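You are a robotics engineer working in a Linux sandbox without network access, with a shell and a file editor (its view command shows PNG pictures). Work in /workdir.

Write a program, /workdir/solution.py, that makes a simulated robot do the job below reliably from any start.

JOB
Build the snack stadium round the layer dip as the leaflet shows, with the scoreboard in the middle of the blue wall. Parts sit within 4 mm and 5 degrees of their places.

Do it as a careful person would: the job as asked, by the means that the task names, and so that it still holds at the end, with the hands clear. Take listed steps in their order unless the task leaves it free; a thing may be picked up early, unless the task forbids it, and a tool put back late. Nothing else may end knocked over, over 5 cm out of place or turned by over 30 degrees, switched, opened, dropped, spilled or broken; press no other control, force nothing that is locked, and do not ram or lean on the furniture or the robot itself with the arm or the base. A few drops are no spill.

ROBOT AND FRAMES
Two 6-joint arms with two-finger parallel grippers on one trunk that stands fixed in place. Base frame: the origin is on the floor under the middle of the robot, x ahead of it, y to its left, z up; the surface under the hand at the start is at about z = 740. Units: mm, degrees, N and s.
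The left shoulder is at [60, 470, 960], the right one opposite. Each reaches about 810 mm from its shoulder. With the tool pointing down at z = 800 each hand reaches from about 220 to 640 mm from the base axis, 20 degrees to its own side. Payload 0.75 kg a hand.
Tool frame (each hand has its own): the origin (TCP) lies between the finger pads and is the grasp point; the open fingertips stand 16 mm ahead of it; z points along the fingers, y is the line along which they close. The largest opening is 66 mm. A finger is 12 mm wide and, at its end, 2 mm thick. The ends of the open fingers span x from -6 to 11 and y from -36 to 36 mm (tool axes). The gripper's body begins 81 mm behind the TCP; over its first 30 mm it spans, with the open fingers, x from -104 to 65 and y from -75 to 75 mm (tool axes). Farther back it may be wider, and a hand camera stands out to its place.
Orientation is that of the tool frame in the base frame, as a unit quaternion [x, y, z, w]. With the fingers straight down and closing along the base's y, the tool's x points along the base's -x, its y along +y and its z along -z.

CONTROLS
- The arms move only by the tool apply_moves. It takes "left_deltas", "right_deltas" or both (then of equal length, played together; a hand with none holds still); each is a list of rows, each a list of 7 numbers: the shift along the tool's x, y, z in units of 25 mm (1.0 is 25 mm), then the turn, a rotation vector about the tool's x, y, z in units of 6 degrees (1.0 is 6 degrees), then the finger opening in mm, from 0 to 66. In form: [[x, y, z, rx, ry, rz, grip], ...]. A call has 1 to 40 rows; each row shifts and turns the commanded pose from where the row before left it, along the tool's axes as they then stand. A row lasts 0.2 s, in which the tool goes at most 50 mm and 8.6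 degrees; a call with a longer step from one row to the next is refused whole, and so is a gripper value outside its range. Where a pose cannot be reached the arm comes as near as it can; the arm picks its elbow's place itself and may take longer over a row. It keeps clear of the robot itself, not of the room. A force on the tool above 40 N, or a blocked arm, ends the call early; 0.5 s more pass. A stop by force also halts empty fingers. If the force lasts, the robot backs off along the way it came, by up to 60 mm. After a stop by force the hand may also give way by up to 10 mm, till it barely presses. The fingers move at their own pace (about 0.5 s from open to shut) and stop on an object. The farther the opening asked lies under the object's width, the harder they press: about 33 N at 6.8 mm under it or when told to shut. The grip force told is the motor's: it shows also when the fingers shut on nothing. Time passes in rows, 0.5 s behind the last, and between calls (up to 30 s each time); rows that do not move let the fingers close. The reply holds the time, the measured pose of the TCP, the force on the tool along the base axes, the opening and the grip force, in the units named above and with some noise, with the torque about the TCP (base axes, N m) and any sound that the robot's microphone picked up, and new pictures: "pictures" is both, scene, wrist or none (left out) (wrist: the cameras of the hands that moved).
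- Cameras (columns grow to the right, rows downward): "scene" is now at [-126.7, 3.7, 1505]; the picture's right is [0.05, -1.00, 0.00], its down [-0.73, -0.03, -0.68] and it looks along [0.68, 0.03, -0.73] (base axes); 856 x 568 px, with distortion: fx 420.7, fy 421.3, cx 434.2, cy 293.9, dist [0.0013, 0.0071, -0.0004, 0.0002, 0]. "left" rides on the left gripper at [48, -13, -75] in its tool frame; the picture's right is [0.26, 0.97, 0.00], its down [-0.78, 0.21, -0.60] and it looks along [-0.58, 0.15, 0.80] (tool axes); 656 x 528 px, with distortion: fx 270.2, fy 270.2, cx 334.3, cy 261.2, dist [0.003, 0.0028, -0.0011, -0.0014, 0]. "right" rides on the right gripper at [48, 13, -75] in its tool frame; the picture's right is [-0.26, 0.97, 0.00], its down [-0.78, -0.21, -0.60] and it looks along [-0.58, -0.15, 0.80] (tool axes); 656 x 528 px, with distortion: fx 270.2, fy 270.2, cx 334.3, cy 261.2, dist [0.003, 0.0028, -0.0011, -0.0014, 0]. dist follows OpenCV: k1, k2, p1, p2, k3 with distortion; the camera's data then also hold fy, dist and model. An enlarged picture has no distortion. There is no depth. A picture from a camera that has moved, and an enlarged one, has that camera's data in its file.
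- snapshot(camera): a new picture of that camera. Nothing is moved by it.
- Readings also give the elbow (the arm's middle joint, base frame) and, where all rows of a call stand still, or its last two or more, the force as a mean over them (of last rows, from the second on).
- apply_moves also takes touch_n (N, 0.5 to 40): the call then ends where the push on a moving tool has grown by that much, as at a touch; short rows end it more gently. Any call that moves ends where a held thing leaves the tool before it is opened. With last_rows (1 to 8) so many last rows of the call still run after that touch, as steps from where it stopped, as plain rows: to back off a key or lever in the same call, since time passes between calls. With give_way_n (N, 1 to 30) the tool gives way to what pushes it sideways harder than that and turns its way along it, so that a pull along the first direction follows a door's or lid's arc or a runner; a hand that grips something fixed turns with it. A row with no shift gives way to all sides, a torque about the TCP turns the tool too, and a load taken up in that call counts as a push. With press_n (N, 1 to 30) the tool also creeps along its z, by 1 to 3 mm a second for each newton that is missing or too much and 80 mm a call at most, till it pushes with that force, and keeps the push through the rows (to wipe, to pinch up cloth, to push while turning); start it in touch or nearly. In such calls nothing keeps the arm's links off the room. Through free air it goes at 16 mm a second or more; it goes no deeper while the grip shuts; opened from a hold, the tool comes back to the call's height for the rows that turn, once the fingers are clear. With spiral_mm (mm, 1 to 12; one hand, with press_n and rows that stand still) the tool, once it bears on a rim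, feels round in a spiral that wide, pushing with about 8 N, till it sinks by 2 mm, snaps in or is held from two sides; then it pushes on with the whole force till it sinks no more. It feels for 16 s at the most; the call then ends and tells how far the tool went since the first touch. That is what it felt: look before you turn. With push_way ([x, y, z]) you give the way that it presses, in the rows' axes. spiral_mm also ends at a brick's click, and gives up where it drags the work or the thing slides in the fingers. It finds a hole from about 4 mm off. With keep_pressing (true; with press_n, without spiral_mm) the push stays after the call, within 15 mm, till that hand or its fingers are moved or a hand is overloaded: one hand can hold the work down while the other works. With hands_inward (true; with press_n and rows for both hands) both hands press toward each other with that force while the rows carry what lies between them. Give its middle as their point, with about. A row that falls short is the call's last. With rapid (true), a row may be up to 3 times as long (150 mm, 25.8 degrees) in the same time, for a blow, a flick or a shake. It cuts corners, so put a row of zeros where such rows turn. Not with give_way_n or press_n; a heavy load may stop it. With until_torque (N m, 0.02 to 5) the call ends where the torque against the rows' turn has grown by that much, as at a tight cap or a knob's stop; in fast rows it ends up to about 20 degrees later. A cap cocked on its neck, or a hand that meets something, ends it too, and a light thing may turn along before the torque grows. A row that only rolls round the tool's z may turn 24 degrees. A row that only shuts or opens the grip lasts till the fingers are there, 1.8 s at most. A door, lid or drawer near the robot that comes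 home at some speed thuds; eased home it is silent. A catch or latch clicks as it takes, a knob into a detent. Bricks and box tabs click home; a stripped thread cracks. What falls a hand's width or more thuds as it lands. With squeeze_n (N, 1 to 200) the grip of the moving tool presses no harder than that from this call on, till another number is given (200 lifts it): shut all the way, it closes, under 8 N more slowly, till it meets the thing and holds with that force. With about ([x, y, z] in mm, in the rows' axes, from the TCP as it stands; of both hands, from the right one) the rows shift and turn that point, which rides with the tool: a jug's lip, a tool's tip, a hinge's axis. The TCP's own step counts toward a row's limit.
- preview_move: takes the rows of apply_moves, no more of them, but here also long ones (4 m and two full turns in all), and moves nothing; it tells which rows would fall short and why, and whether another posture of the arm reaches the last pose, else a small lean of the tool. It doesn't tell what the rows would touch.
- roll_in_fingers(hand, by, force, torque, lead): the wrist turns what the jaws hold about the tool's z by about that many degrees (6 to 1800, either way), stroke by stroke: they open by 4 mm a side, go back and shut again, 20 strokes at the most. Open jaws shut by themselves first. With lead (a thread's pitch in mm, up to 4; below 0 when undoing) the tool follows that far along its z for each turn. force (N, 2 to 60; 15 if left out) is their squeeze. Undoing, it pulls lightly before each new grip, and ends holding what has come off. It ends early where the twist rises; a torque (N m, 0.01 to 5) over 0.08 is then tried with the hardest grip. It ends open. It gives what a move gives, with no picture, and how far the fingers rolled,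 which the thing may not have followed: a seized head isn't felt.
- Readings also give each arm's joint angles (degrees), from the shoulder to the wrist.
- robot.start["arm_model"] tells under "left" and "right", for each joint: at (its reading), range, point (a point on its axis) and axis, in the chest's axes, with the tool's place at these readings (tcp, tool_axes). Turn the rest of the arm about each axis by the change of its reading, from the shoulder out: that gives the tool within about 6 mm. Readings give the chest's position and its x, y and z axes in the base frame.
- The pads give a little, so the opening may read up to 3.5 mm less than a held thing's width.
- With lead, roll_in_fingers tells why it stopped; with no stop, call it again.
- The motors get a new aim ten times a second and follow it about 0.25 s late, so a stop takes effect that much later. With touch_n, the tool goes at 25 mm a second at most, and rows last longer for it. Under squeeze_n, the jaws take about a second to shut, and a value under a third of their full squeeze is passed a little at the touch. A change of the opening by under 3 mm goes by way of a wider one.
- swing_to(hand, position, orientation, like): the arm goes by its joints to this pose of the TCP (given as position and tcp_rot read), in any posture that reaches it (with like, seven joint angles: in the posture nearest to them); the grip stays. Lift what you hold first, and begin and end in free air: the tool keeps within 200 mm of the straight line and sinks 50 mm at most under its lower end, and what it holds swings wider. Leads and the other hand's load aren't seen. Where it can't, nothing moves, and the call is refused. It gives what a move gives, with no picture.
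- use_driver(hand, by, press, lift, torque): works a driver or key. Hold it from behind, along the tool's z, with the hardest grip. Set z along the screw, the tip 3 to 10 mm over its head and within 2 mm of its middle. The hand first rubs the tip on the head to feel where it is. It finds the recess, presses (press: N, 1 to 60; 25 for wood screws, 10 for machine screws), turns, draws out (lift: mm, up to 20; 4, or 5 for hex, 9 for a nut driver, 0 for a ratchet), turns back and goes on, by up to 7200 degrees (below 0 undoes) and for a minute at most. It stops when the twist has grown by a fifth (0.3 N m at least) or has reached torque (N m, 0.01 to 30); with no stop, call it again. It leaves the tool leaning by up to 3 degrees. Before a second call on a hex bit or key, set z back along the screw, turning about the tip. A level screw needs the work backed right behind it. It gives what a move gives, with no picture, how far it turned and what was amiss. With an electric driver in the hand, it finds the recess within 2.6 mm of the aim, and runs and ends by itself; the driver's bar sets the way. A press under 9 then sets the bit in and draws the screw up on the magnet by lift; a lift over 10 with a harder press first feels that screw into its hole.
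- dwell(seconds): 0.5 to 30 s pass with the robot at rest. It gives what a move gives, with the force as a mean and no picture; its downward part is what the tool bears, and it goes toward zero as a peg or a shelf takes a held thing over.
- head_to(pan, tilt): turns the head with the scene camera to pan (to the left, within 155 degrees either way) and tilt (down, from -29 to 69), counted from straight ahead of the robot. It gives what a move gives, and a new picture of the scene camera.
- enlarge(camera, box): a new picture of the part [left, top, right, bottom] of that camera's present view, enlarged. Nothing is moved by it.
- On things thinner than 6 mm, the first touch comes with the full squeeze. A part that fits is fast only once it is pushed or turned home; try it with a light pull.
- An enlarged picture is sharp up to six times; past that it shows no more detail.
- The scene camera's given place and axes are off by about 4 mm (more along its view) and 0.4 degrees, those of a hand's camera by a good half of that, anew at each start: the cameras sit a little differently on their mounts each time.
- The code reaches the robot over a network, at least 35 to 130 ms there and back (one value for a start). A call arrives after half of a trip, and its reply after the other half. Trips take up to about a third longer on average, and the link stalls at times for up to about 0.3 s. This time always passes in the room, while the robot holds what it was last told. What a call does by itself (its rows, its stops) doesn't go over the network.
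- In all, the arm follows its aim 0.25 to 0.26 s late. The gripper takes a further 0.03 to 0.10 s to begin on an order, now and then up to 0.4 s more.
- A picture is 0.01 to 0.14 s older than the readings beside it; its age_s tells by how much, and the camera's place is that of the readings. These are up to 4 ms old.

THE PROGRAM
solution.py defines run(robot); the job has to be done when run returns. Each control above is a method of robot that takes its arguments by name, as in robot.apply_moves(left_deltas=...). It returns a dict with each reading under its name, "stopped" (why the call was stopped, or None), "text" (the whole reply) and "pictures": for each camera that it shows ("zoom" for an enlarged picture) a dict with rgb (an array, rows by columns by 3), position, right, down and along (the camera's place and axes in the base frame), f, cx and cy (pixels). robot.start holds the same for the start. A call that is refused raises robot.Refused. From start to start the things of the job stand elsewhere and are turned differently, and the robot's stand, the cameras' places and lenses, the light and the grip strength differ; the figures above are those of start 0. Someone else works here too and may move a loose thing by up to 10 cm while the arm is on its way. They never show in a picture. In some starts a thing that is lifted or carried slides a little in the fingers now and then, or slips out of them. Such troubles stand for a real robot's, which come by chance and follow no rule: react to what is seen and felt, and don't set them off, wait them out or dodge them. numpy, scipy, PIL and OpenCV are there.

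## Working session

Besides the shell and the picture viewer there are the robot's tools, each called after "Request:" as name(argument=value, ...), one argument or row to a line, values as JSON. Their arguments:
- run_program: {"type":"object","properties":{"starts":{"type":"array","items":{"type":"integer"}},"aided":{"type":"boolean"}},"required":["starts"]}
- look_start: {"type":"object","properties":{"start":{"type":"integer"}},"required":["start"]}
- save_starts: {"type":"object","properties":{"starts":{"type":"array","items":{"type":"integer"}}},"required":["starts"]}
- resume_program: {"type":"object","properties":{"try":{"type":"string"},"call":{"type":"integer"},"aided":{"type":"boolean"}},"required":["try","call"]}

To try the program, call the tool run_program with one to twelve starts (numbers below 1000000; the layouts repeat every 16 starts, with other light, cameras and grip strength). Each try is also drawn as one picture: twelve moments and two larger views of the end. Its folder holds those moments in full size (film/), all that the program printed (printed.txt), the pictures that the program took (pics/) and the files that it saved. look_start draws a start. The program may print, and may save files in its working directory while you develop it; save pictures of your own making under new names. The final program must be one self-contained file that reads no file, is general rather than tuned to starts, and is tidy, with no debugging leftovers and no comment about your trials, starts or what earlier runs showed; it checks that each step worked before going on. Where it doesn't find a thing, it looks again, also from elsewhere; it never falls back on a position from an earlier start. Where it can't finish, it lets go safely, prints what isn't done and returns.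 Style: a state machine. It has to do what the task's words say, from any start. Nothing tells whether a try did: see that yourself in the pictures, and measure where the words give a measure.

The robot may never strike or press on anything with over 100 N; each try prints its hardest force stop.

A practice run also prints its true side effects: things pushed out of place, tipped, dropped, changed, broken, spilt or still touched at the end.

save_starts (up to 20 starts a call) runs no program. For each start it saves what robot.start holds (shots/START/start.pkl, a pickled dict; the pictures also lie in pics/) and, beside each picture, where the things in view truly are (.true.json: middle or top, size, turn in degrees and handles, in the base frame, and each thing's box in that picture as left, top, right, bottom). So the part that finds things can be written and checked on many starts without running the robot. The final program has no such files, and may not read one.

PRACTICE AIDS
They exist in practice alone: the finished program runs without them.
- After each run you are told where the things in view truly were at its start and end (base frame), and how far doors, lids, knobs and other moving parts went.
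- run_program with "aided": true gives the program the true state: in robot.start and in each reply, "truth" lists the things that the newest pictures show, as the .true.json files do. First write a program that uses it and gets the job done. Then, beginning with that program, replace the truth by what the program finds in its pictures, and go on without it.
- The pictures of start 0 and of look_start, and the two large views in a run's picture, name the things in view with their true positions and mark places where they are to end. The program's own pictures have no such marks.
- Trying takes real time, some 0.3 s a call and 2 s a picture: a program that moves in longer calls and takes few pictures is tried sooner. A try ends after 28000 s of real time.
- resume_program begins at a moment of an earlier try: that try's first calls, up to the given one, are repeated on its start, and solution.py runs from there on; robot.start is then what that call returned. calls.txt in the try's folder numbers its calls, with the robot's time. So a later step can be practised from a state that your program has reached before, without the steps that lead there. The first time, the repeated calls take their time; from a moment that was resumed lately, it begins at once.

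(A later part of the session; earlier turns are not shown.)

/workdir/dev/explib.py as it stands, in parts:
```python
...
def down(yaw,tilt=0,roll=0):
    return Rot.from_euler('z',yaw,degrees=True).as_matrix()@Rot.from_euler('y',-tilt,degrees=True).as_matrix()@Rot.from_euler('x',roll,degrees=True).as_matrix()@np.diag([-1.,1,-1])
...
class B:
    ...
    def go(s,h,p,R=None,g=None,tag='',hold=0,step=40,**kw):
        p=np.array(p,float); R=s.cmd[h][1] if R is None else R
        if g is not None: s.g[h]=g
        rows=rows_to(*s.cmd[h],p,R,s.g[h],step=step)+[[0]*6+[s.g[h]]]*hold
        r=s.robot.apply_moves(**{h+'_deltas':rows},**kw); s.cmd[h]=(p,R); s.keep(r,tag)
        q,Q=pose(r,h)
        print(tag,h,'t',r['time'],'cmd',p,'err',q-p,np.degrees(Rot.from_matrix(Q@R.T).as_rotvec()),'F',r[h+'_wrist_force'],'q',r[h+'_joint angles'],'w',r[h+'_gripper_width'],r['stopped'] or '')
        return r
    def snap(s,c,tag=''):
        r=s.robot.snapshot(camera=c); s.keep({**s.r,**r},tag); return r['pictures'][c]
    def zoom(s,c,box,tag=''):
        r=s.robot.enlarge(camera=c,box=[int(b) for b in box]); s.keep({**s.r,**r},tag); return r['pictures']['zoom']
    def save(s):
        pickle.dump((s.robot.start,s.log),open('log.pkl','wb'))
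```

```bash
cd /workdir; ls runs; grep -v '^\(left\|right\|chest\|head\)' runs/003_start0/printed.txt | sed 's/right t//; s/w 66.0//' | cut -c1-170 | head -75
```

```text
002_start0
003_start0
 left t 2.8 cmd [ 330.  640. 1100.] err [-3.  -0.1 -7.2] [-0.69 -0.23  0.11] F [-7.4, -4.5, -6.6] q [-32.9, -7.8, 0.0, 92.5, 0.7, 95.5, -32.8]  
go  4.8 cmd [ 440. -150.  900.] err [-1.7 -0.1 -0.8] [ 0.    0.69 -0.57] F [-11.2, -8.7, -0.7] q [40.0, 32.0, 0.0, 74.3, 0.5, 74.3, 40.3]  
zero  5.5 cmd [ 440. -150.  900.] err [-1.2  0.6 -0.7] [ 0.11  0.69 -0.46] F [-12.0, -9.4, -0.1] q [40.0, 32.0, 0.0, 74.1, 0.5, 74.3, 40.3]  
zero  6.3 cmd [ 440. -150.  900.] err [-1.1  0.7 -0.6] [ 0.11  0.57 -0.46] F [-10.5, -9.6, -0.3] q [40.0, 32.1, 0.0, 74.1, 0.5, 74.3, 40.3]  
zero  7.1 cmd [ 440. -150.  900.] err [-1.   0.9 -0.6] [ 0.11  0.57 -0.46] F [-10.2, -8.7, -0.6] q [40.0, 32.1, 0.0, 74.1, 0.5, 74.3, 40.3]  
dwell [-0.4  1.3 -0.4] time: 12.6
dwell [ 0.5  2.5 -1. ]
ax0  34.0 cmd [ 441.5 -150.   900. ] err [-1.   2.6 -1.1] [ 0.34  0.34 -0.34] F [-5.0, -4.0, -1.1] q [40.1, 32.4, 0.0, 73.6, 0.6, 74.1, 40.2]  
ax0  34.7 cmd [ 443. -150.  900.] err [-2.4  2.2 -1. ] [ 0.34  0.46 -0.23] F [-8.3, -6.7, -2.0] q [40.0, 32.4, 0.0, 73.6, 0.6, 74.2, 40.0]  
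ax0  35.6 cmd [ 444.5 -150.   900. ] err [-2.2  0.3 -0.3] [ 0.34  0.46 -0.34] F [-11.6, -10.6, -2.4] q [39.7, 32.4, 0.0, 73.5, 0.6, 74.3, 39.8]  
ax0  36.3 cmd [ 446. -150.  900.] err [-3.   0.7  0.7] [ 0.46  0.46 -0.23] F [-12.6, -10.1, -1.0] q [39.7, 32.4, 0.0, 73.2, 0.6, 74.5, 39.7]  
ax0  37.1 cmd [ 447.5 -150.   900. ] err [-2.7  1.6  0.2] [ 0.46  0.46 -0.23] F [-13.1, -11.3, -2.2] q [39.6, 32.8, 0.0, 72.6, 0.6, 74.7, 39.7]  
ax0  37.9 cmd [ 449. -150.  900.] err [-2.6  1.8  0.9] [ 0.46  0.46 -0.23] F [-13.5, -10.4, -1.3] q [39.6, 33.1, 0.0, 72.0, 0.6, 75.0, 39.6]  
ax0  38.6 cmd [ 450.5 -150.   900. ] err [-2.6  2.2  1. ] [ 0.46  0.46 -0.23] F [-13.0, -10.2, -1.8] q [39.5, 33.3, 0.0, 71.6, 0.6, 75.2, 39.5]  
ax0  39.4 cmd [ 449. -150.  900.] err [-0.9  2.1  1. ] [ 0.46  0.46 -0.23] F [1.6, 1.5, 2.7] q [39.5, 33.3, 0.0, 71.6, 0.6, 75.2, 39.4]  
ax0  40.2 cmd [ 447.5 -150.   900. ] err [0.4 2.  0.4] [ 0.46  0.46 -0.23] F [5.3, 5.7, 4.5] q [39.5, 33.3, 0.0, 71.7, 0.6, 75.0, 39.4]  
ax0  40.9 cmd [ 446. -150.  900.] err [ 1.1  1.1 -1. ] [ 0.23  0.46 -0.23] F [8.0, 6.9, 3.1] q [39.5, 33.3, 0.0, 72.0, 0.6, 75.0, 39.4]  
ax0  41.7 cmd [ 444.5 -150.   900. ] err [ 0.4 -0.7 -4.7] [-0.11  0.92 -0.23] F [11.5, 9.2, 1.4] q [39.5, 33.3, 0.0, 72.8, 0.6, 74.7, 39.5]  
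ax0  42.5 cmd [ 443. -150.  900.] err [-0.1 -1.2 -7.3] [-0.34  1.15 -0.23] F [13.9, 11.5, -0.4] q [39.6, 33.3, 0.0, 73.3, 0.6, 74.5, 39.6]  
ax0  43.2 cmd [ 441.5 -150.   900. ] err [ 0.2 -2.2 -9.3] [-0.34  1.26 -0.23] F [15.2, 12.4, -0.5] q [39.6, 33.3, 0.0, 73.7, 0.6, 74.3, 39.6]  
ax0  44.0 cmd [ 440. -150.  900.] err [ 0.4 -0.4 -8.8] [-0.34  1.15 -0.11] F [14.4, 11.9, -1.9] q [39.8, 33.2, 0.0, 73.7, 0.6, 74.3, 39.8]  
ax0  44.8 cmd [ 438.5 -150.   900. ] err [ 0.7 -1.  -8.7] [-0.46  1.26 -0.23] F [16.1, 12.9, -1.0] q [39.9, 33.0, 0.0, 74.2, 0.5, 74.2, 39.9]  
ax0  45.5 cmd [ 437. -150.  900.] err [-0.1 -0.9 -8.6] [-0.46  1.26 -0.23] F [16.3, 13.1, -1.3] q [40.0, 32.6, 0.0, 74.7, 0.5, 73.9, 40.1]  
ax0  46.3 cmd [ 435.5 -150.   900. ] err [-0.4  0.7 -9.2] [-0.46  1.26 -0.23] F [15.6, 13.0, -1.4] q [40.3, 32.5, 0.0, 75.0, 0.5, 73.7, 40.3]  
ax0  47.1 cmd [ 434. -150.  900.] err [-0.1  0.4 -8.7] [-0.46  1.26 -0.23] F [16.0, 12.8, -1.9] q [40.4, 32.3, 0.0, 75.3, 0.5, 73.6, 40.5]  
ax0  47.8 cmd [ 432.5 -150.   900. ] err [ 0.5 -0.2 -8. ] [-0.46  1.26 -0.23] F [14.6, 13.6, -1.4] q [40.4, 32.0, 0.0, 75.6, 0.5, 73.6, 40.5]  
ax0  48.6 cmd [ 431. -150.  900.] err [-0.1  0.  -8.8] [-0.46  1.26 -0.23] F [15.6, 12.2, -1.8] q [40.6, 31.8, 0.0, 76.1, 0.5, 73.3, 40.7]  
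ax0  49.5 cmd [ 429.5 -150.   900. ] err [-1.   0.1 -9.1] [-0.46  1.26 -0.34] F [13.8, 13.0, -0.5] q [40.8, 31.5, 0.0, 76.7, 0.5, 73.0, 40.8]  
ax0  50.2 cmd [ 431. -150.  900.] err [-2.5  0.1 -8.9] [-0.46  1.15 -0.34] F [3.7, 2.9, -4.4] q [40.8, 31.5, 0.0, 76.7, 0.5, 73.0, 40.8]  
ax0  51.0 cmd [ 432.5 -150.   900. ] err [-3.5  0.3 -8.6] [-0.34  1.15 -0.34] F [-5.3, -3.0, -4.9] q [40.8, 31.5, 0.0, 76.7, 0.5, 73.0, 40.8]  
ax0  51.8 cmd [ 434. -150.  900.] err [-3.7 -0.3 -8. ] [-0.34  1.15 -0.23] F [-5.0, -4.2, -5.1] q [40.6, 31.5, 0.0, 76.5, 0.5, 73.0, 40.6]  
ax0  52.5 cmd [ 435.5 -150.   900. ] err [-3.3  0.1 -5.7] [-0.11  0.8  -0.23] F [-8.1, -6.0, -3.9] q [40.5, 31.5, 0.0, 76.1, 0.5, 73.1, 40.5]  
ax0  53.3 cmd [ 437. -150.  900.] err [-4.1  0.  -4.7] [ 0.    0.8  -0.23] F [-8.5, -6.3, -4.3] q [40.4, 31.5, 0.0, 75.9, 0.5, 73.2, 40.5]  
ax0  54.0 cmd [ 438.5 -150.   900. ] err [-4.4  0.3 -3.6] [ 0.11  0.57 -0.23] F [-10.0, -8.4, -3.4] q [40.4, 31.5, 0.0, 75.7, 0.5, 73.3, 40.3]  
ax0  54.8 cmd [ 440. -150.  900.] err [-3.6  0.3 -1.4] [ 0.34  0.34 -0.23] F [-11.4, -9.8, -1.4] q [40.2, 31.5, 0.0, 75.2, 0.5, 73.5, 40.2]  
ax1  55.6 cmd [ 440.  -148.5  900. ] err [-2.4 -0.3 -0.3] [ 0.34  0.34 -0.23] F [-13.2, -10.4, -1.9] q [40.2, 31.7, 0.0, 74.7, 0.5, 73.7, 40.2]  
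ax1  56.3 cmd [ 440. -147.  900.] err [-1.4 -0.8  0. ] [ 0.34  0.34 -0.23] F [-12.7, -10.7, -1.8] q [40.2, 31.9, 0.0, 74.2, 0.5, 73.9, 40.2]  
ax1  57.1 cmd [ 440.  -145.5  900. ] err [-0.2 -1.5  0.7] [ 0.34  0.34 -0.23] F [-12.7, -10.9, -2.8] q [40.2, 32.1, 0.0, 73.8, 0.5, 74.2, 40.2]  
ax1  57.9 cmd [ 440. -144.  900.] err [-0.4 -1.6  0.1] [ 0.34  0.34 -0.34] F [-12.3, -11.9, -1.9] q [40.3, 32.4, 0.0, 73.4, 0.5, 74.3, 40.4]  
ax1  58.6 cmd [ 440.  -142.5  900. ] err [-0.4 -1.9  0.6] [ 0.34  0.34 -0.34] F [-12.8, -10.5, -1.1] q [40.4, 32.5, 0.0, 73.0, 0.5, 74.6, 40.5]  
ax1  59.4 cmd [ 440. -141.  900.] err [-0.4 -1.9  0.3] [ 0.34  0.34 -0.34] F [-12.3, -11.6, -1.5] q [40.6, 32.8, 0.0, 72.7, 0.5, 74.6, 40.6]  
ax1  60.2 cmd [ 440.  -139.5  900. ] err [-0.2 -1.9  0.1] [ 0.23  0.34 -0.34] F [-12.5, -11.3, -2.0] q [40.7, 33.0, 0.0, 72.3, 0.5, 74.8, 40.8]  
ax1  60.9 cmd [ 440. -141.  900.] err [-0.1 -0.1  0.3] [ 0.34  0.34 -0.34] F [1.5, 1.1, 2.4] q [40.7, 33.0, 0.0, 72.2, 0.5, 74.8, 40.8]  
ax1  61.7 cmd [ 440.  -142.5  900. ] err [-0.2  1.2 -0.2] [ 0.34  0.34 -0.34] F [7.3, 5.5, 3.4] q [40.7, 33.1, 0.0, 72.3, 0.5, 74.8, 40.8]  
ax1  62.5 cmd [ 440. -144.  900.] err [-0.3  2.5 -0.8] [ 0.23  0.34 -0.34] F [6.7, 7.2, 2.0] q [40.7, 33.1, 0.0, 72.4, 0.5, 74.7, 40.8]  
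ax1  63.2 cmd [ 440.  -145.5  900. ] err [-2.   2.3 -3.9] [ 0.    0.69 -0.23] F [9.6, 9.5, 1.2] q [40.7, 33.0, 0.0, 73.1, 0.5, 74.5, 40.7]  
ax1  64.0 cmd [ 440. -147.  900.] err [-1.   2.1 -4.4] [-0.11  0.8  -0.34] F [8.8, 8.9, 0.4] q [40.4, 33.0, 0.0, 73.1, 0.5, 74.5, 40.5]  
ax1  64.8 cmd [ 440.  -148.5  900. ] err [-1.1  2.2 -5.6] [-0.11  0.8  -0.23] F [12.0, 9.8, 0.8] q [40.3, 33.0, 0.0, 73.5, 0.5, 74.3, 40.4]  
ax1  65.5 cmd [ 440. -150.  900.] err [-1.   2.3 -6.8] [-0.34  1.03 -0.23] F [12.2, 11.9, 0.0] q [40.2, 33.0, 0.0, 73.7, 0.5, 74.2, 40.2]  
ax1  66.3 cmd [ 440.  -151.5  900. ] err [-1.6  1.8 -9. ] [-0.34  1.15 -0.23] F [15.6, 13.3, -0.3] q [40.1, 33.0, 0.0, 74.2, 0.5, 74.0, 40.1]  
ax1  67.1 cmd [ 440. -153.  900.] err [-1.6  2.1 -9.6] [-0.46  1.15 -0.23] F [15.2, 13.3, -1.6] q [40.0, 32.9, 0.0, 74.4, 0.5, 74.0, 39.9]  
ax1  67.9 cmd [ 440.  -154.5  900. ] err [-2.3  1.6 -9.2] [-0.34  1.15 -0.23] F [15.6, 13.3, -0.6] q [39.8, 32.5, 0.0, 75.0, 0.5, 73.7, 39.8]  
ax1  68.7 cmd [ 440. -156.  900.] err [-2.1  1.4 -9.4] [-0.34  1.15 -0.23] F [16.1, 12.7, -1.1] q [39.7, 32.3, 0.0, 75.4, 0.5, 73.5, 39.6]  
ax1  69.5 cmd [ 440.  -157.5  900. ] err [-1.9  2.  -9.6] [-0.34  1.15 -0.23] F [14.2, 10.7, -2.9] q [39.6, 32.2, 0.0, 75.6, 0.5, 73.4, 39.5]  
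ax1  70.2 cmd [ 440. -159.  900.] err [-2.6  1.9 -9.1] [-0.34  1.15 -0.23] F [14.7, 12.6, -1.3] q [39.5, 31.9, 0.0, 76.0, 0.5, 73.3, 39.5]  
ax1  71.0 cmd [ 440.  -160.5  900. ] err [-2.2  1.7 -9.6] [-0.46  1.26 -0.23] F [14.8, 12.5, -1.3] q [39.3, 31.8, 0.0, 76.3, 0.5, 73.1, 39.3]  
ax1  71.8 cmd [ 440. -159.  900.] err [-2.2  0.2 -9.3] [-0.34  1.26 -0.23] F [8.3, 6.1, -3.3] q [39.3, 31.8, 0.0, 76.3, 0.5, 73.1, 39.3]  
ax1  72.5 cmd [ 440.  -157.5  900. ] err [-2.2 -1.3 -9.1] [-0.34  1.26 -0.23] F [1.4, 0.0, -4.0] q [39.3, 31.8, 0.0, 76.3, 0.5, 73.1, 39.3]  
ax1  73.3 cmd [ 440. -156.  900.] err [-2.5 -2.6 -8.8] [-0.34  1.26 -0.23] F [-3.9, -3.2, -4.5] q [39.4, 31.7, 0.0, 76.3, 0.5, 73.1, 39.4]  
ax1  74.0 cmd [ 440.  -154.5  900. ] err [-3.2 -1.9 -7.5] [-0.34  1.03 -0.23] F [-4.3, -4.3, -5.3] q [39.6, 31.7, 0.0, 76.1, 0.5, 73.3, 39.6]  
ax1  74.8 cmd [ 440. -153.  900.] err [-1.7 -1.1 -4.6] [ 0.    0.69 -0.23] F [-8.1, -6.2, -3.7] q [39.7, 31.7, 0.0, 75.5, 0.5, 73.4, 39.7]  
ax1  75.6 cmd [ 440.  -151.5  900. ] err [-2.2 -1.6 -4.1] [ 0.    0.69 -0.23] F [-9.5, -7.3, -3.6] q [39.8, 31.7, 0.0, 75.4, 0.5, 73.4, 39.8]  
ax1  76.3 cmd [ 440. -150.  900.] err [-0.9 -1.5 -1.8] [ 0.23  0.46 -0.23] F [-10.9, -10.5, -2.8] q [39.9, 31.7, 0.0, 74.9, 0.5, 73.7, 39.9]  
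ax2  77.1 cmd [ 440.  -150.   901.5] err [-1.4 -0.9 -1.8] [ 0.11  0.46 -0.23] F [-9.7, -8.5, -2.7] q [39.9, 31.7, 0.0, 74.6, 0.5, 74.0, 40.0]  
ax2  77.9 cmd [ 440. -150.  903.] err [-1.7 -1.  -3.2] [ 0.11  0.57 -0.23] F [-7.5, -5.6, -2.1] q [39.9, 31.7, 0.0, 74.6, 0.5, 74.1, 40.0]  
ax2  78.6 cmd [ 440.  -150.   904.5] err [-2.3 -1.6 -4.4] [-0.11  0.8  -0.23] F [-8.0, -6.9, -2.5] q [40.0, 31.7, 0.0, 74.5, 0.5, 74.5, 40.0]  
ax2  79.4 cmd [ 440. -150.  906.] err [-2.  -1.3 -4.8] [-0.11  0.8  -0.23] F [-6.8, -6.5, -3.8] q [40.0, 31.7, 0.0, 74.3, 0.5, 74.7, 40.0]  
ax2  80.2 cmd [ 440.  -150.   907.5] err [-2.2 -1.4 -6.1] [-0.23  0.92 -0.23] F [-6.5, -4.6, -5.0] q [40.0, 31.7, 0.0, 74.3, 0.5, 74.8, 40.0]  
ax2  80.9 cmd [ 440. -150.  909.] err [-1.9 -1.4 -5.6] [-0.23  0.92 -0.23] F [-5.5, -5.6, -5.2] q [40.0, 31.7, 0.0, 73.9, 0.5, 75.2, 40.0]  
ax2  81.7 cmd [ 440.  -150.   910.5] err [-1.6 -0.8 -5.4] [-0.23  0.92 -0.23] F [-6.6, -5.9, -5.2] q [40.0, 31.7, 0.0, 73.5, 0.5, 75.6, 40.0]  
ax2  82.5 cmd [ 440. -150.  909.] err [-1.5 -0.7 -3.7] [-0.23  0.92 -0.23] F [1.0, 1.0, -1.1] q [40.0, 31.7, 0.0, 73.5, 0.5, 75.6, 40.0]  
ax2  83.2 cmd [ 440.  -150.   907.5] err [-0.9 -0.4 -2. ] [ 0.    0.69 -0.23] F [2.2, 1.9, 1.1] q [40.0, 31.7, 0.0, 73.5, 0.5, 75.4, 40.0]  
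ax2  84.0 cmd [ 440. -150.  906.] err [-0.4  0.  -0.6] [ 0.11  0.57 -0.23] F [0.0, 0.4, 1.0] q [40.0, 31.7, 0.0, 73.5, 0.5, 75.2, 40.0]  
ax2  84.8 cmd [ 440.  -150.   904.5] err [-0.1  0.5  0.7] [ 0.23  0.57 -0.23] F [0.7, -0.1, 2.0] q [40.0, 31.7, 0.0, 73.5, 0.5, 75.0, 40.0]  
ax2  85.5 cmd [ 440. -150.  903.] err [0.6 1.1 2.1] [ 0.46  0.23 -0.23] F [0.6, 0.8, 2.4] q [40.0, 31.7, 0.0, 73.5, 0.5, 74.7, 40.0]  
```

```bash
cd /workdir; cat > dev/kin.py <<'EOF'
import numpy as np
from scipy.spatial.transform import Rotation as Rot
JOINTS=[0,1,3,4,5,6]
def expm(w):
    t=np.linalg.norm(w)
    K=np.array([[0,-w[2],w[1]],[w[2],0,-w[0]],[-w[1],w[0],0.]])
    if t<1e-9: return np.eye(3)+K
    return np.eye(3)+np.sin(t)/t*K+(1-np.cos(t))/t**2*K@K
class Kin:
    def __init__(s,start,h):
        m=start['arm_model'][h]
        c=np.array(start['chest position']); A=np.array(start['chest axes']).T
        s.at=np.array(m['at'])[JOINTS]; s.range=np.array(m['range'])[JOINTS]
        s.pt=np.array(m['point'])[JOINTS]@A.T+c
        ax=np.array(m['axis'])[JOINTS]@A.T; s.ax=ax/np.linalg.norm(ax,axis=1)[:,None]
        s.p0=A@np.array(m['tcp'])+c
        u,_,v=np.linalg.svd(A@np.array(m['tool_axes']).T); s.R0=u@v
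    def fk(s,q,jac=False):
        R=np.eye(3);t=np.zeros(3);P=[];W=[]
        for i in range(6):
            P.append(R@s.pt[i]+t);W.append(R@s.ax[i])
            Q=expm(s.ax[i]*np.radians(q[i]-s.at[i]))
            t=t+R@(s.pt[i]-Q@s.pt[i]);R=R@Q
        p=R@s.p0+t;Rt=R@s.R0
        if not jac: return p,Rt
        W=np.array(W);P=np.array(P)
        return p,Rt,np.vstack([np.cross(W,p-P).T,W.T]),P
    def ik(s,p,R,q):
        q=np.array(q,float)
        for i in range(50):
            a,A,J,_=s.fk(q,True)
            e=np.r_[p-a,Rot.from_matrix(R@A.T).as_rotvec()]
            d=np.degrees(np.linalg.solve(J,e))
            q+=d*min(1,15/max(1e-9,abs(d).max()))
            if abs(d).max()<1e-5: break
        return q
EOF
cat > dev/a1.py <<'EOF'
import pickle,sys
from kin import *
np.set_printoptions(precision=2,suppress=True,linewidth=200)
st,log=pickle.load(open('../runs/003_start0/log.pkl','rb'))
k=Kin(st,'right')
for d in log[1:48]:
    q=np.array(d['right_joint angles'])[JOINTS]
    p,R=np.array(d['right_position']),Rot.from_quat(d['right_tcp_rot']).as_matrix()
    a,A,J,_=k.fk(q,True)
    qm=k.ik(p,R,q); qc=k.ik(*d['cmd']['right'],q)
    Jm=J.copy();Jm[:3]/=1000
    tau=Jm.T@np.r_[d['right_wrist_force'],d['right_moment']]
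    print(d['tag'],'fkerr',a-p,'qm-q',qm-q,'lag',qc-q,'tau',tau)
EOF
cd dev; python3 a1.py; sed -n '/^dwell/,+22p' ../runs/003_start0/printed.txt | head -24
```

```text
go fkerr [-0.01 -0.24 -0.22] qm-q [ 0.02 -0.01 -0.03 -0.    0.    0.12] lag [ 0.08 -0.15  0.05 -0.47 -0.46 -0.26] tau [ 0.3   1.54  4.55 -0.03  3.16 -0.01]
zero fkerr [ 0.25 -0.31  0.68] qm-q [ 0.01  0.1  -0.04  0.09  0.03 -0.02] lag [ 0.08 -0.15  0.25 -0.47 -0.46 -0.26] tau [ 0.3   1.27  4.65 -0.02  3.35 -0.02]
zero fkerr [ 0.07 -0.48 -0.29] qm-q [ 0.04 -0.03  0.    0.01 -0.07  0.03] lag [ 0.08 -0.25  0.25 -0.47 -0.46 -0.26] tau [-0.25  1.36  4.46 -0.23  3.18 -0.03]
zero fkerr [-0.03 -0.68 -0.29] qm-q [ 0.05  0.01 -0.07  0.01 -0.04  0.04] lag [ 0.08 -0.25  0.25 -0.47 -0.46 -0.26] tau [-0.    1.39  4.25 -0.14  2.95 -0.03]
ax0 fkerr [-0.13  0.38  0.12] qm-q [-0.02 -0.04  0.09 -0.06 -0.07  0.04] lag [-0.13 -0.31  0.35 -0.57 -0.09 -0.27] tau [ 0.09  0.83  2.01 -0.03  1.17 -0.  ]
ax0 fkerr [ 0.07 -0.11  0.02] qm-q [ 0.01 -0.02  0.03  0.02 -0.05  0.04] lag [-0.14 -0.08 -0.06 -0.57 -0.02 -0.18] tau [ 0.07  1.33  3.27 -0.01  1.81  0.05]
ax0 fkerr [ 0.16 -0.12 -0.18] qm-q [ 0.02 -0.04  0.03  0.01 -0.02  0.06] lag [ 0.05  0.15 -0.36 -0.57  0.05 -0.09] tau [-0.36  1.86  4.83 -0.19  2.84  0.02]
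ax0 fkerr [ 0.05 -0.02  0.33] qm-q [-0.03  0.01  0.05  0.1  -0.06 -0.03] lag [-0.06  0.39 -0.47 -0.57  0.02 -0.1 ] tau [ 0.18  1.25  4.62 -0.02  3.03 -0.01]
ax0 fkerr [ 0.21 -0.43  0.36] qm-q [ 0.01  0.04 -0.    0.1  -0.04 -0.08] lag [-0.07  0.23 -0.29 -0.57 -0.   -0.21] tau [-0.15  1.78  5.11 -0.07  3.1   0.01]
ax0 fkerr [-0.19  0.37  0.06] qm-q [-0.09 -0.02  0.04  0.1  -0.02 -0.07] lag [-0.18  0.17 -0.1  -0.57 -0.13 -0.22] tau [0.3  1.38 4.82 0.18 3.12 0.03]
ax0 fkerr [-0.33 -0.05  0.22] qm-q [-0.06  0.07 -0.08  0.1   0.01 -0.04] lag [-0.18  0.21 -0.12 -0.57 -0.15 -0.23] tau [0.2  1.53 4.74 0.2  2.95 0.04]
ax0 fkerr [-0.53  0.05  0.22] qm-q [-0.08  0.09 -0.11  0.1   0.02  0.03] lag [-0.08 -0.03  0.3  -0.57 -0.33 -0.02] tau [ 0.02 -1.18 -1.08  0.17 -0.13  0.05]
ax0 fkerr [-0.16  0.29  0.32] qm-q [-0.08  0.08 -0.07  0.1   0.1   0.04] lag [ 0.03 -0.27  0.61 -0.57 -0.3   0.09] tau [ 0.45 -2.38 -3.1   0.31 -1.2   0.05]
ax0 fkerr [-0.49  0.26  0.2 ] qm-q [-0.03  0.02  0.01 -0.08 -0.08  0.13] lag [ 0.14 -0.51  0.73 -0.57 -0.48  0.2 ] tau [ 0.07 -1.86 -3.5   0.16 -1.76  0.03]
ax0 fkerr [-0.5   0.23 -0.11] qm-q [-0.04  0.06 -0.12 -0.05  0.08  0.01] lag [ 0.25 -0.75  0.34 -0.57 -0.35  0.21] tau [-0.15 -1.37 -4.28  0.08 -2.65  0.01]
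ax0 fkerr [-0.43  0.26 -0.01] qm-q [-0.02  0.06 -0.11 -0.08  0.09  0.03] lag [ 0.26 -0.98  0.24 -0.57 -0.32  0.22] tau [-0.05 -0.73 -4.75  0.08 -3.32  0.01]
ax0 fkerr [-0.24  0.43  0.  ] qm-q [-0.05 -0.07  0.12 -0.   -0.12 -0.03] lag [ 0.37 -1.21  0.25 -0.57 -0.29  0.33] tau [-0.12 -0.78 -5.17  0.07 -3.59  0.01]
ax0 fkerr [0.04 0.04 0.37] qm-q [ 0.03 -0.03  0.13 -0.08 -0.16 -0.04] lag [ 0.28 -1.35  0.65 -0.57 -0.46  0.24] tau [-0.1  -0.24 -4.72  0.06 -3.64  0.02]
ax0 fkerr [-0.57 -0.19 -0.47] qm-q [-0.03  0.01 -0.12  0.01  0.    0.02] lag [ 0.3  -1.38  0.54 -0.47 -0.53  0.25] tau [-0.24 -0.61 -5.35  0.   -3.8  -0.01]
ax0 fkerr [ 0.41 -0.27  0.39] qm-q [ 0.05  0.07 -0.03  0.02  0.07 -0.  ] lag [ 0.31 -1.21  0.44 -0.47 -0.39  0.16] tau [-0.23 -0.49 -5.37 -0.01 -3.88 -0.02]
ax0 fkerr [ 0.   -0.35  0.36] qm-q [ 0.02  0.13 -0.16  0.02  0.12  0.07] lag [ 0.12 -1.33  0.53 -0.46 -0.36  0.08] tau [-0.14 -0.38 -5.16  0.04 -3.73  0.02]
ax0 fkerr [-0.06 -0.    0.1 ] qm-q [-0.01  0.08 -0.12  0.02  0.13 -0.07] lag [ 0.13 -1.36  0.62 -0.46 -0.42 -0.01] tau [-0.35 -0.17 -5.11 -0.04 -3.8   0.01]
ax0 fkerr [-0.05 -0.16  0.5 ] qm-q [ 0.    0.12 -0.11  0.03  0.08 -0.06] lag [ 0.25 -1.29  0.71 -0.46 -0.58  0.1 ] tau [ 0.4  -0.36 -5.1   0.26 -3.69  0.01]
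ax0 fkerr [-0.02  0.12  0.54] qm-q [-0.02  0.09 -0.04  0.03  0.05 -0.09] lag [ 0.16 -1.31  0.59 -0.46 -0.44  0.02] tau [-0.53 -0.13 -4.93 -0.05 -3.62  0.06]
ax0 fkerr [0.   0.23 0.43] qm-q [-0.03  0.06 -0.02  0.04  0.05  0.11] lag [ 0.08 -1.23  0.37 -0.46 -0.3   0.03] tau [ 0.37 -0.72 -5.08  0.26 -3.45  0.  ]
ax0 fkerr [0.   0.23 0.23] qm-q [-0.   -0.01  0.07 -0.04 -0.05  0.17] lag [-0.04 -1.01 -0.01 -0.46 -0.14 -0.08] tau [-0.16  1.7  -0.27  0.03 -1.09  0.04]
ax0 fkerr [-0.5   0.03 -0.07] qm-q [-0.06  0.02 -0.04  0.05 -0.04  0.09] lag [-0.15 -0.79 -0.39 -0.46  0.02 -0.2 ] tau [0.54 2.52 2.85 0.25 0.89 0.05]
ax0 fkerr [0.1  0.01 0.31] qm-q [-0.01  0.1  -0.1   0.04  0.14  0.02] lag [-0.07 -0.56 -0.58 -0.46  0.18 -0.11] tau [0.   2.62 3.03 0.08 0.97 0.04]
ax0 fkerr [ 0.03  0.05 -0.01] qm-q [ 0.    0.   -0.01 -0.01  0.02  0.05] lag [-0.08 -0.33 -0.57 -0.46  0.24 -0.12] tau [0.33 2.25 3.7  0.2  1.67 0.03]
ax0 fkerr [ 0.4  -0.06 -0.01] qm-q [ 0.   -0.02  0.03  0.08  0.04 -0.07] lag [-0.09 -0.11 -0.76 -0.47  0.31 -0.24] tau [0.3  2.51 3.99 0.21 1.81 0.07]
ax0 fkerr [-0.3   0.06 -0.12] qm-q [-0.03 -0.04  0.04  0.01 -0.11  0.11] lag [-0.2   0.12 -0.96 -0.47  0.37 -0.15] tau [0.03 2.22 4.45 0.08 2.32 0.03]
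ax0 fkerr [-0.1  -0.07  0.18] qm-q [-0.02 -0.05  0.12  0.04 -0.19  0.02] lag [-0.12  0.35 -0.85 -0.47  0.34 -0.16] tau [-0.09  1.3   4.39  0.02  2.69  0.05]
ax1 fkerr [-0.1   0.05 -0.14] qm-q [-0.03 -0.01 -0.    0.04 -0.    0.02] lag [ 0.02  0.35 -0.69 -0.47  0.28 -0.03] tau [ 0.32  1.67  5.04  0.14  3.07 -0.01]
ax1 fkerr [0.1  0.06 0.34] qm-q [-0.01  0.05 -0.02  0.04  0.05  0.03] lag [ 0.15  0.35 -0.53 -0.47  0.22  0.1 ] tau [ 0.04  1.59  4.92  0.03  3.02 -0.  ]
ax1 fkerr [-0.56 -0.27 -0.08] qm-q [-0.03  0.1  -0.19  0.04  0.07  0.02] lag [ 0.28  0.34 -0.47 -0.47  0.07  0.24] tau [-0.03  2.07  5.21  0.04  3.02 -0.  ]
ax1 fkerr [ 0.07 -0.17 -0.08] qm-q [ 0.01 -0.01  0.    0.04 -0.02  0.07] lag [ 0.31  0.24 -0.42 -0.47  0.11  0.17] tau [-0.53  1.66  5.04 -0.2   3.1  -0.  ]
ax1 fkerr [ 0.12 -0.18  0.56] qm-q [ 0.01  0.02  0.08  0.04 -0.12  0.08] lag [ 0.34  0.34 -0.37 -0.46 -0.04  0.2 ] tau [ 0.23  1.17  4.6   0.09  2.96 -0.05]
ax1 fkerr [-0.14  0.4  -0.25] qm-q [-0.06 -0.06  0.06  0.04 -0.02  0.11] lag [ 0.27  0.25 -0.42 -0.46  0.11  0.23] tau [-0.39  1.48  4.88 -0.06  3.09  0.02]
ax1 fkerr [-0.12  0.24  0.22] qm-q [-0.01  0.03 -0.01 -0.05  0.03  0.08] lag [ 0.3   0.25 -0.37 -0.46  0.06  0.15] tau [-0.18  1.8   5.07 -0.02  3.16 -0.  ]
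ax1 fkerr [0.15 0.26 0.52] qm-q [-0.03  0.02  0.06  0.04 -0.01  0.04] lag [ 0.17  0.05  0.08 -0.46 -0.09  0.03] tau [-0.14 -1.01 -0.9   0.03 -0.06  0.06]
ax1 fkerr [-0.2   0.07 -0.36] qm-q [-0.04 -0.09  0.09  0.04 -0.12  0.03] lag [ 0.04 -0.26  0.33 -0.46 -0.24 -0.1 ] tau [-0.36 -1.99 -3.26 -0.06 -1.55  0.05]
ax1 fkerr [-0.21  0.18 -0.26] qm-q [-0.01 -0.04  0.03 -0.05 -0.03  0.08] lag [-0.09 -0.46  0.58 -0.47 -0.29 -0.23] tau [ 0.48 -1.29 -3.    0.27 -1.64  0.05]
ax1 fkerr [-0.5   0.16  0.2 ] qm-q [-0.05  0.04 -0.03  0.   -0.05  0.01] lag [-0.22 -0.56  0.23 -0.47 -0.23 -0.26] tau [ 0.45 -1.17 -3.87  0.24 -2.4   0.  ]
ax1 fkerr [ 0.21 -0.12  0.7 ] qm-q [ 0.03  0.11 -0.05 -0.01  0.07  0.11] lag [-0.05 -0.75  0.57 -0.47 -0.38 -0.2 ] tau [ 0.47 -0.88 -3.52  0.29 -2.37  0.05]
ax1 fkerr [-0.1  -0.21 -0.11] qm-q [ 0.02 -0.02  0.01 -0.02 -0.07 -0.02] lag [-0.08 -0.95  0.51 -0.47 -0.32 -0.23] tau [-0.19 -1.07 -4.3   0.01 -2.75  0.02]
ax1 fkerr [-0.13  0.11  0.1 ] qm-q [-0.    0.12 -0.18 -0.04  0.21  0.07] lag [-0.12 -1.15  0.65 -0.47 -0.36 -0.16] tau [ 0.55 -0.83 -4.56  0.28 -3.09  0.03]
ax1 fkerr [-0.35  0.28 -0.19] qm-q [-0.06 -0.04  0.03  0.03 -0.05 -0.02] lag [-0.15 -1.34  0.48 -0.47 -0.3  -0.19] tau [-0.01 -0.98 -5.54  0.08 -3.81  0.04]
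dwell [-0.4  1.3 -0.4] time: 12.6
left_position: [327.7, 640.0, 1094.0]
left_tcp_rot: [0.001, 1.0, -0.007, 0.002]
left_wrist_force: [-3.0, -2.1, -3.6]
left_mean force: [-3.52, -2.65, -2.99]
left_moment: [0.15, -0.07, 0.05]
left_gripper_width: 66.0
left_grip_force: 0.1
left_joint angles: [-32.9, -7.7, 0.0, 92.2, 0.8, 95.6, -33.0]
left_elbow: [76.1, 480.1, 1264.9]
right_position: [439.6, -148.7, 899.6]
right_tcp_rot: [0.004, 1.0, 0.002, -0.004]
right_wrist_force: [-7.0, -5.7, 0.7]
right_mean force: [-8.71, -7.41, 0.37]
right_moment: [-0.19, 0.15, -0.02]
right_gripper_width: 66.0
right_grip_force: 0.0
right_joint angles: [40.0, 32.2, 0.0, 73.9, 0.6, 74.2, 40.3]
right_elbow: [221.0, -335.0, 1182.1]
chest position: [-0.1, -0.1, 960.0]
chest axes: [[1.0, 0.0, 0.0], [0.0, 1.0, 0.0], [0.0, 0.0, 1.0]]
head pan, tilt: [2.7, 47.2]
dwell [ 0.5  2.5 -1. ]
```

```bash
cd /workdir; cat > dev/e2.py <<'EOF'
def run(robot):
    b=B(robot)
    b.go('left',[330,640,1100.],down(0))
    h='right'
    b.go(h,[330,-640,1100.],down(0))
    b.snap('scene','clear')
    b.zoom('scene',[380,265,580,395],'base')
    b.go(h,[400,-250,1000.],down(0))
    poses=[([440,-150,900],0,0),([440,-150,830],0,0),([440,-150,830],45,0),([440,-150,830],90,0),([440,-150,830],135,0),([440,-150,830],-45,0),([440,-150,830],-90,0),
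           ([400,-100,860],0,20),([480,-55,830],45,0),([480,-55,830],45,25),([560,-55,840],45,40),([560,-55,840],90,40),([580,-200,830],0,0),([580,-200,830],0,30),([580,-200,830],90,0),([370,-200,830],0,0),([380,80,860],60,35),([440,-150,900],0,0),([440,-150,1000],0,0)]
    for p,y,t in poses:
        b.go(h,p,down(y,t),tag='pose',hold=2)
        b.snap(h,'w')
    b.go(h,[440,-150,830],down(0),hold=2)
    for g in (66,46,26,12,6,0):
        b.go(h,[440,-150,830],g=g,hold=3); b.snap(h,f'g{g}')
    b.go(h,[440,-150,900],g=66)
    for d in ([0,0,0],[2,0,0],[4,0,0],[4,0,5],[4,0,50]):
        P=np.array([440,-150,900.])+d
        r=robot.swing_to(hand=h,position=list(P),orientation=[0,1,0,0]); print('swing',r['time'],np.array(r[h+'_position'])-P,r['text'].split('\n')[-1],r['stopped'])
        b.cmd[h]=(P,down(0))
        b.go(h,P,tag='after swing')
    r=robot.preview_move(right_deltas=[[0,0,0,0,0,0,66]]); print(r['text'])
    r=robot.preview_move(right_deltas=[[-14,0,0,0,0,0,66]]); print(r['text'],r.keys())
    b.go(h,[330,-640,1100.],down(0))
    h='left'
    for p,y,t,tag in [([440,200,960],-45,0,'holder'),([320,177,920],-90,0,'goal'),([487,162,900],-90,10,'pen'),([487,162,900],0,0,'pen'),([316,243,900],0,0,'post'),([440,350,900],10,0,'rack'),([440,350,900],-80,0,'rack'),([620,110,880],-30,30,'score')]:
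        b.go(h,p,down(y,t),tag=tag,hold=2)
        b.snap(h,tag)
        b.zoom(h,[190,60,480,293],tag)
    b.save()
EOF
cat dev/explib.py dev/e2.py > solution.py
```

```text
(no output)
```

Request:
run_program(
  starts=[0],
)

```text
start 0: the program ran to its end; ended at 104 s after 94 calls; force stops 0; side effects: none; picture: runs/004_start0/film.png
truly, at the start (base frame, mm): stadium base middle [480.0, -55.0, 750.0], turned -90.0 degrees; layer dip dish middle [341.0, -340.0, 770.0], turned -92.0 degrees; red snack tray middle [465.0, -425.0, 761.0], turned -87.0 degrees; blue snack tray middle [537.0, -375.0, 761.0], turned -90.0 degrees; white snack tray middle [621.0, -324.0, 761.0], turned -99.0 degrees; black snack tray middle [613.0, -458.0, 761.0], turned -72.0 degrees; red stadium wall middle [437.0, 408.0, 778.0], turned 10.0 degrees; blue stadium wall middle [443.0, 373.0, 778.0], turned 10.0 degrees; white stadium wall middle [449.0, 337.0, 778.0], turned 10.0 degrees; white stadium wall middle [455.0, 302.0, 778.0], turned 10.0 degrees; corner post middle [298.0, -31.0, 782.0], turned 171.0 degrees; corner post middle [767.0, 245.0, 782.0], turned 46.0 degrees; corner post middle [697.0, 204.0, 782.0], turned 99.0 degrees; corner post middle [316.0, 243.0, 782.0], turned 163.0 degrees; goal post middle [320.0, 177.0, 808.0], turned -88.0 degrees; orange pennant middle [487.0, 162.0, 792.0], turned -87.0 degrees
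truly, at the end (base frame, mm): stadium base middle [480.0, -55.0, 750.0], turned -90.0 degrees; layer dip dish middle [341.0, -340.0, 770.0], turned -92.0 degrees; red snack tray middle [465.0, -425.0, 761.0], turned -87.0 degrees; blue snack tray middle [537.0, -375.0, 761.0], turned -90.0 degrees; white snack tray middle [621.0, -324.0, 761.0], turned -99.0 degrees; black snack tray middle [613.0, -458.0, 761.0], turned -72.0 degrees; red stadium wall middle [437.0, 408.0, 778.0], turned 10.0 degrees; blue stadium wall middle [443.0, 373.0, 778.0], turned 10.0 degrees; white stadium wall middle [449.0, 337.0, 778.0], turned 10.0 degrees; white stadium wall middle [455.0, 302.0, 778.0], turned 10.0 degrees; corner post middle [298.0, -31.0, 782.0], turned 171.0 degrees; corner post middle [767.0, 245.0, 782.0], turned 46.0 degrees; corner post middle [697.0, 204.0, 782.0], turned 99.0 degrees; corner post middle [316.0, 243.0, 782.0], turned 163.0 degrees; goal post middle [320.0, 177.0, 808.0], turned -88.0 degrees; orange pennant middle [487.0, 162.0, 792.0], turned -87.0 degrees
2  -2.1 -12.3] head pan, tilt: [2.7, 47.2] None
after swing right t 73.9 cmd [ 442. -150.  900.] err [ -5.1  -2.1 -12.1] [-0.8   1.26 -0.11] F [-8.7, -6.9, -3.4] q [40.0, 32.9, 0.0, 75.0, 0.3, 73.7, 40.0] w 66.0 
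swing 74.7 [-4.9 -1.7 -9.4] head pan, tilt: [2.7, 47.2] None
after swing right t 75.5 cmd [ 444. -150.  900.] err [-4.8 -1.6 -9.3] [-0.57  1.15 -0.11] F [-10.8, -7.8, -1.8] q [39.9, 32.9, 0.0, 74.4, 0.3, 74.0, 39.9] w 66.0 
swing 76.2 [ -4.5  -1.4 -11. ] head pan, tilt: [2.7, 47.2] None
after swing right t 77.0 cmd [ 444. -150.  905.] err [ -4.3  -1.3 -10.8] [-0.69  1.15 -0.11] F [-9.2, -6.6, -2.4] q [39.9, 32.9, 0.0, 73.7, 0.3, 74.8, 39.9] w 66.0 
swing 77.9 [ -3.8  -1.9 -22.3] head pan, tilt: [2.7, 47.2] None
after swing right t 78.7 cmd [ 444. -150.  950.] err [ -3.7  -1.7 -21.6] [-1.49  2.18 -0.11] F [0.5, 0.2, -7.1] q [39.8, 32.2, 0.0, 68.2, 0.3, 82.3, 39.8] w 66.0 
every row is in reach
right hand would fall short: row 1 (row 1: the arm is stretched; short by 257.0 mm and 0.0 degrees; no clear posture reaches the last pose from here) dict_keys(['stopped', 'text', 'right hand would fall short', 'pictures'])
 right t 82.2 cmd [ 330. -640. 1100.] err [-0.5  0.7 -4.4] [ 0.46  0.57 -0.11] F [-8.6, 5.8, -7.0] q [-32.2, -6.9, 0.0, 91.1, 0.0, 96.7, -32.1] w 66.0 
holder left t 85.5 cmd [440. 200. 960.] err [-2.1  0.8 -1.8] [-0.04 -0.11  0.08] F [-12.3, 6.8, -2.2] q [35.5, 22.4, 0.0, 78.6, -0.1, 79.0, -9.4] w 66.0 
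goal left t 87.8 cmd [320. 177. 920.] err [ 1.6  0.  -4.7] [0.81 0.16 0.32] F [8.1, -10.2, -0.9] q [48.4, 12.4, 0.0, 102.2, -0.4, 66.1, -41.2] w 66.0 
pen left t 90.0 cmd [487. 162. 900.] err [-3.   0.6  1.7] [ 0.51 -0.06  0.25] F [-13.9, 8.4, -2.1] q [33.0, 33.4, 0.0, 71.8, 8.3, 69.6, -59.4] w 66.0 
pen left t 93.5 cmd [487. 162. 900.] err [0.3 0.6 0.6] [-0.23 -0.34 -0.11] F [-14.7, 10.9, -1.9] q [35.7, 38.0, 0.0, 63.5, 0.0, 78.3, 35.6] w 66.0 
post left t 95.6 cmd [316. 243. 900.] err [ 0.7  2.1 -3.9] [0.34 0.34 0.11] F [9.2, -6.4, -1.5] q [41.3, 5.4, 0.0, 116.2, -0.1, 59.0, 41.4] w 66.0 
rack left t 97.7 cmd [440. 350. 900.] err [-1.9  0.5 -0.1] [-0.23 -0.02 -0.13] F [-8.9, 1.9, 0.2] q [17.4, 13.8, 0.0, 103.4, 0.2, 62.7, 27.2] w 66.0 
rack left t 101.2 cmd [440. 350. 900.] err [-1.8 -0.4  0.2] [-0.41  0.05  0.23] F [-6.8, 3.6, -0.6] q [17.5, 13.9, 0.0, 103.3, 0.4, 62.8, -62.5] w 66.0 
score left t 103.9 cmd [620. 110. 880.] err [-1.7  1.5  0.9] [ 0.08  0.21 -0.12] F [-19.0, 13.3, -0.1] q [33.2, 50.3, 0.0, 49.6, -2.0, 50.4, 3.8] w 66.0
```

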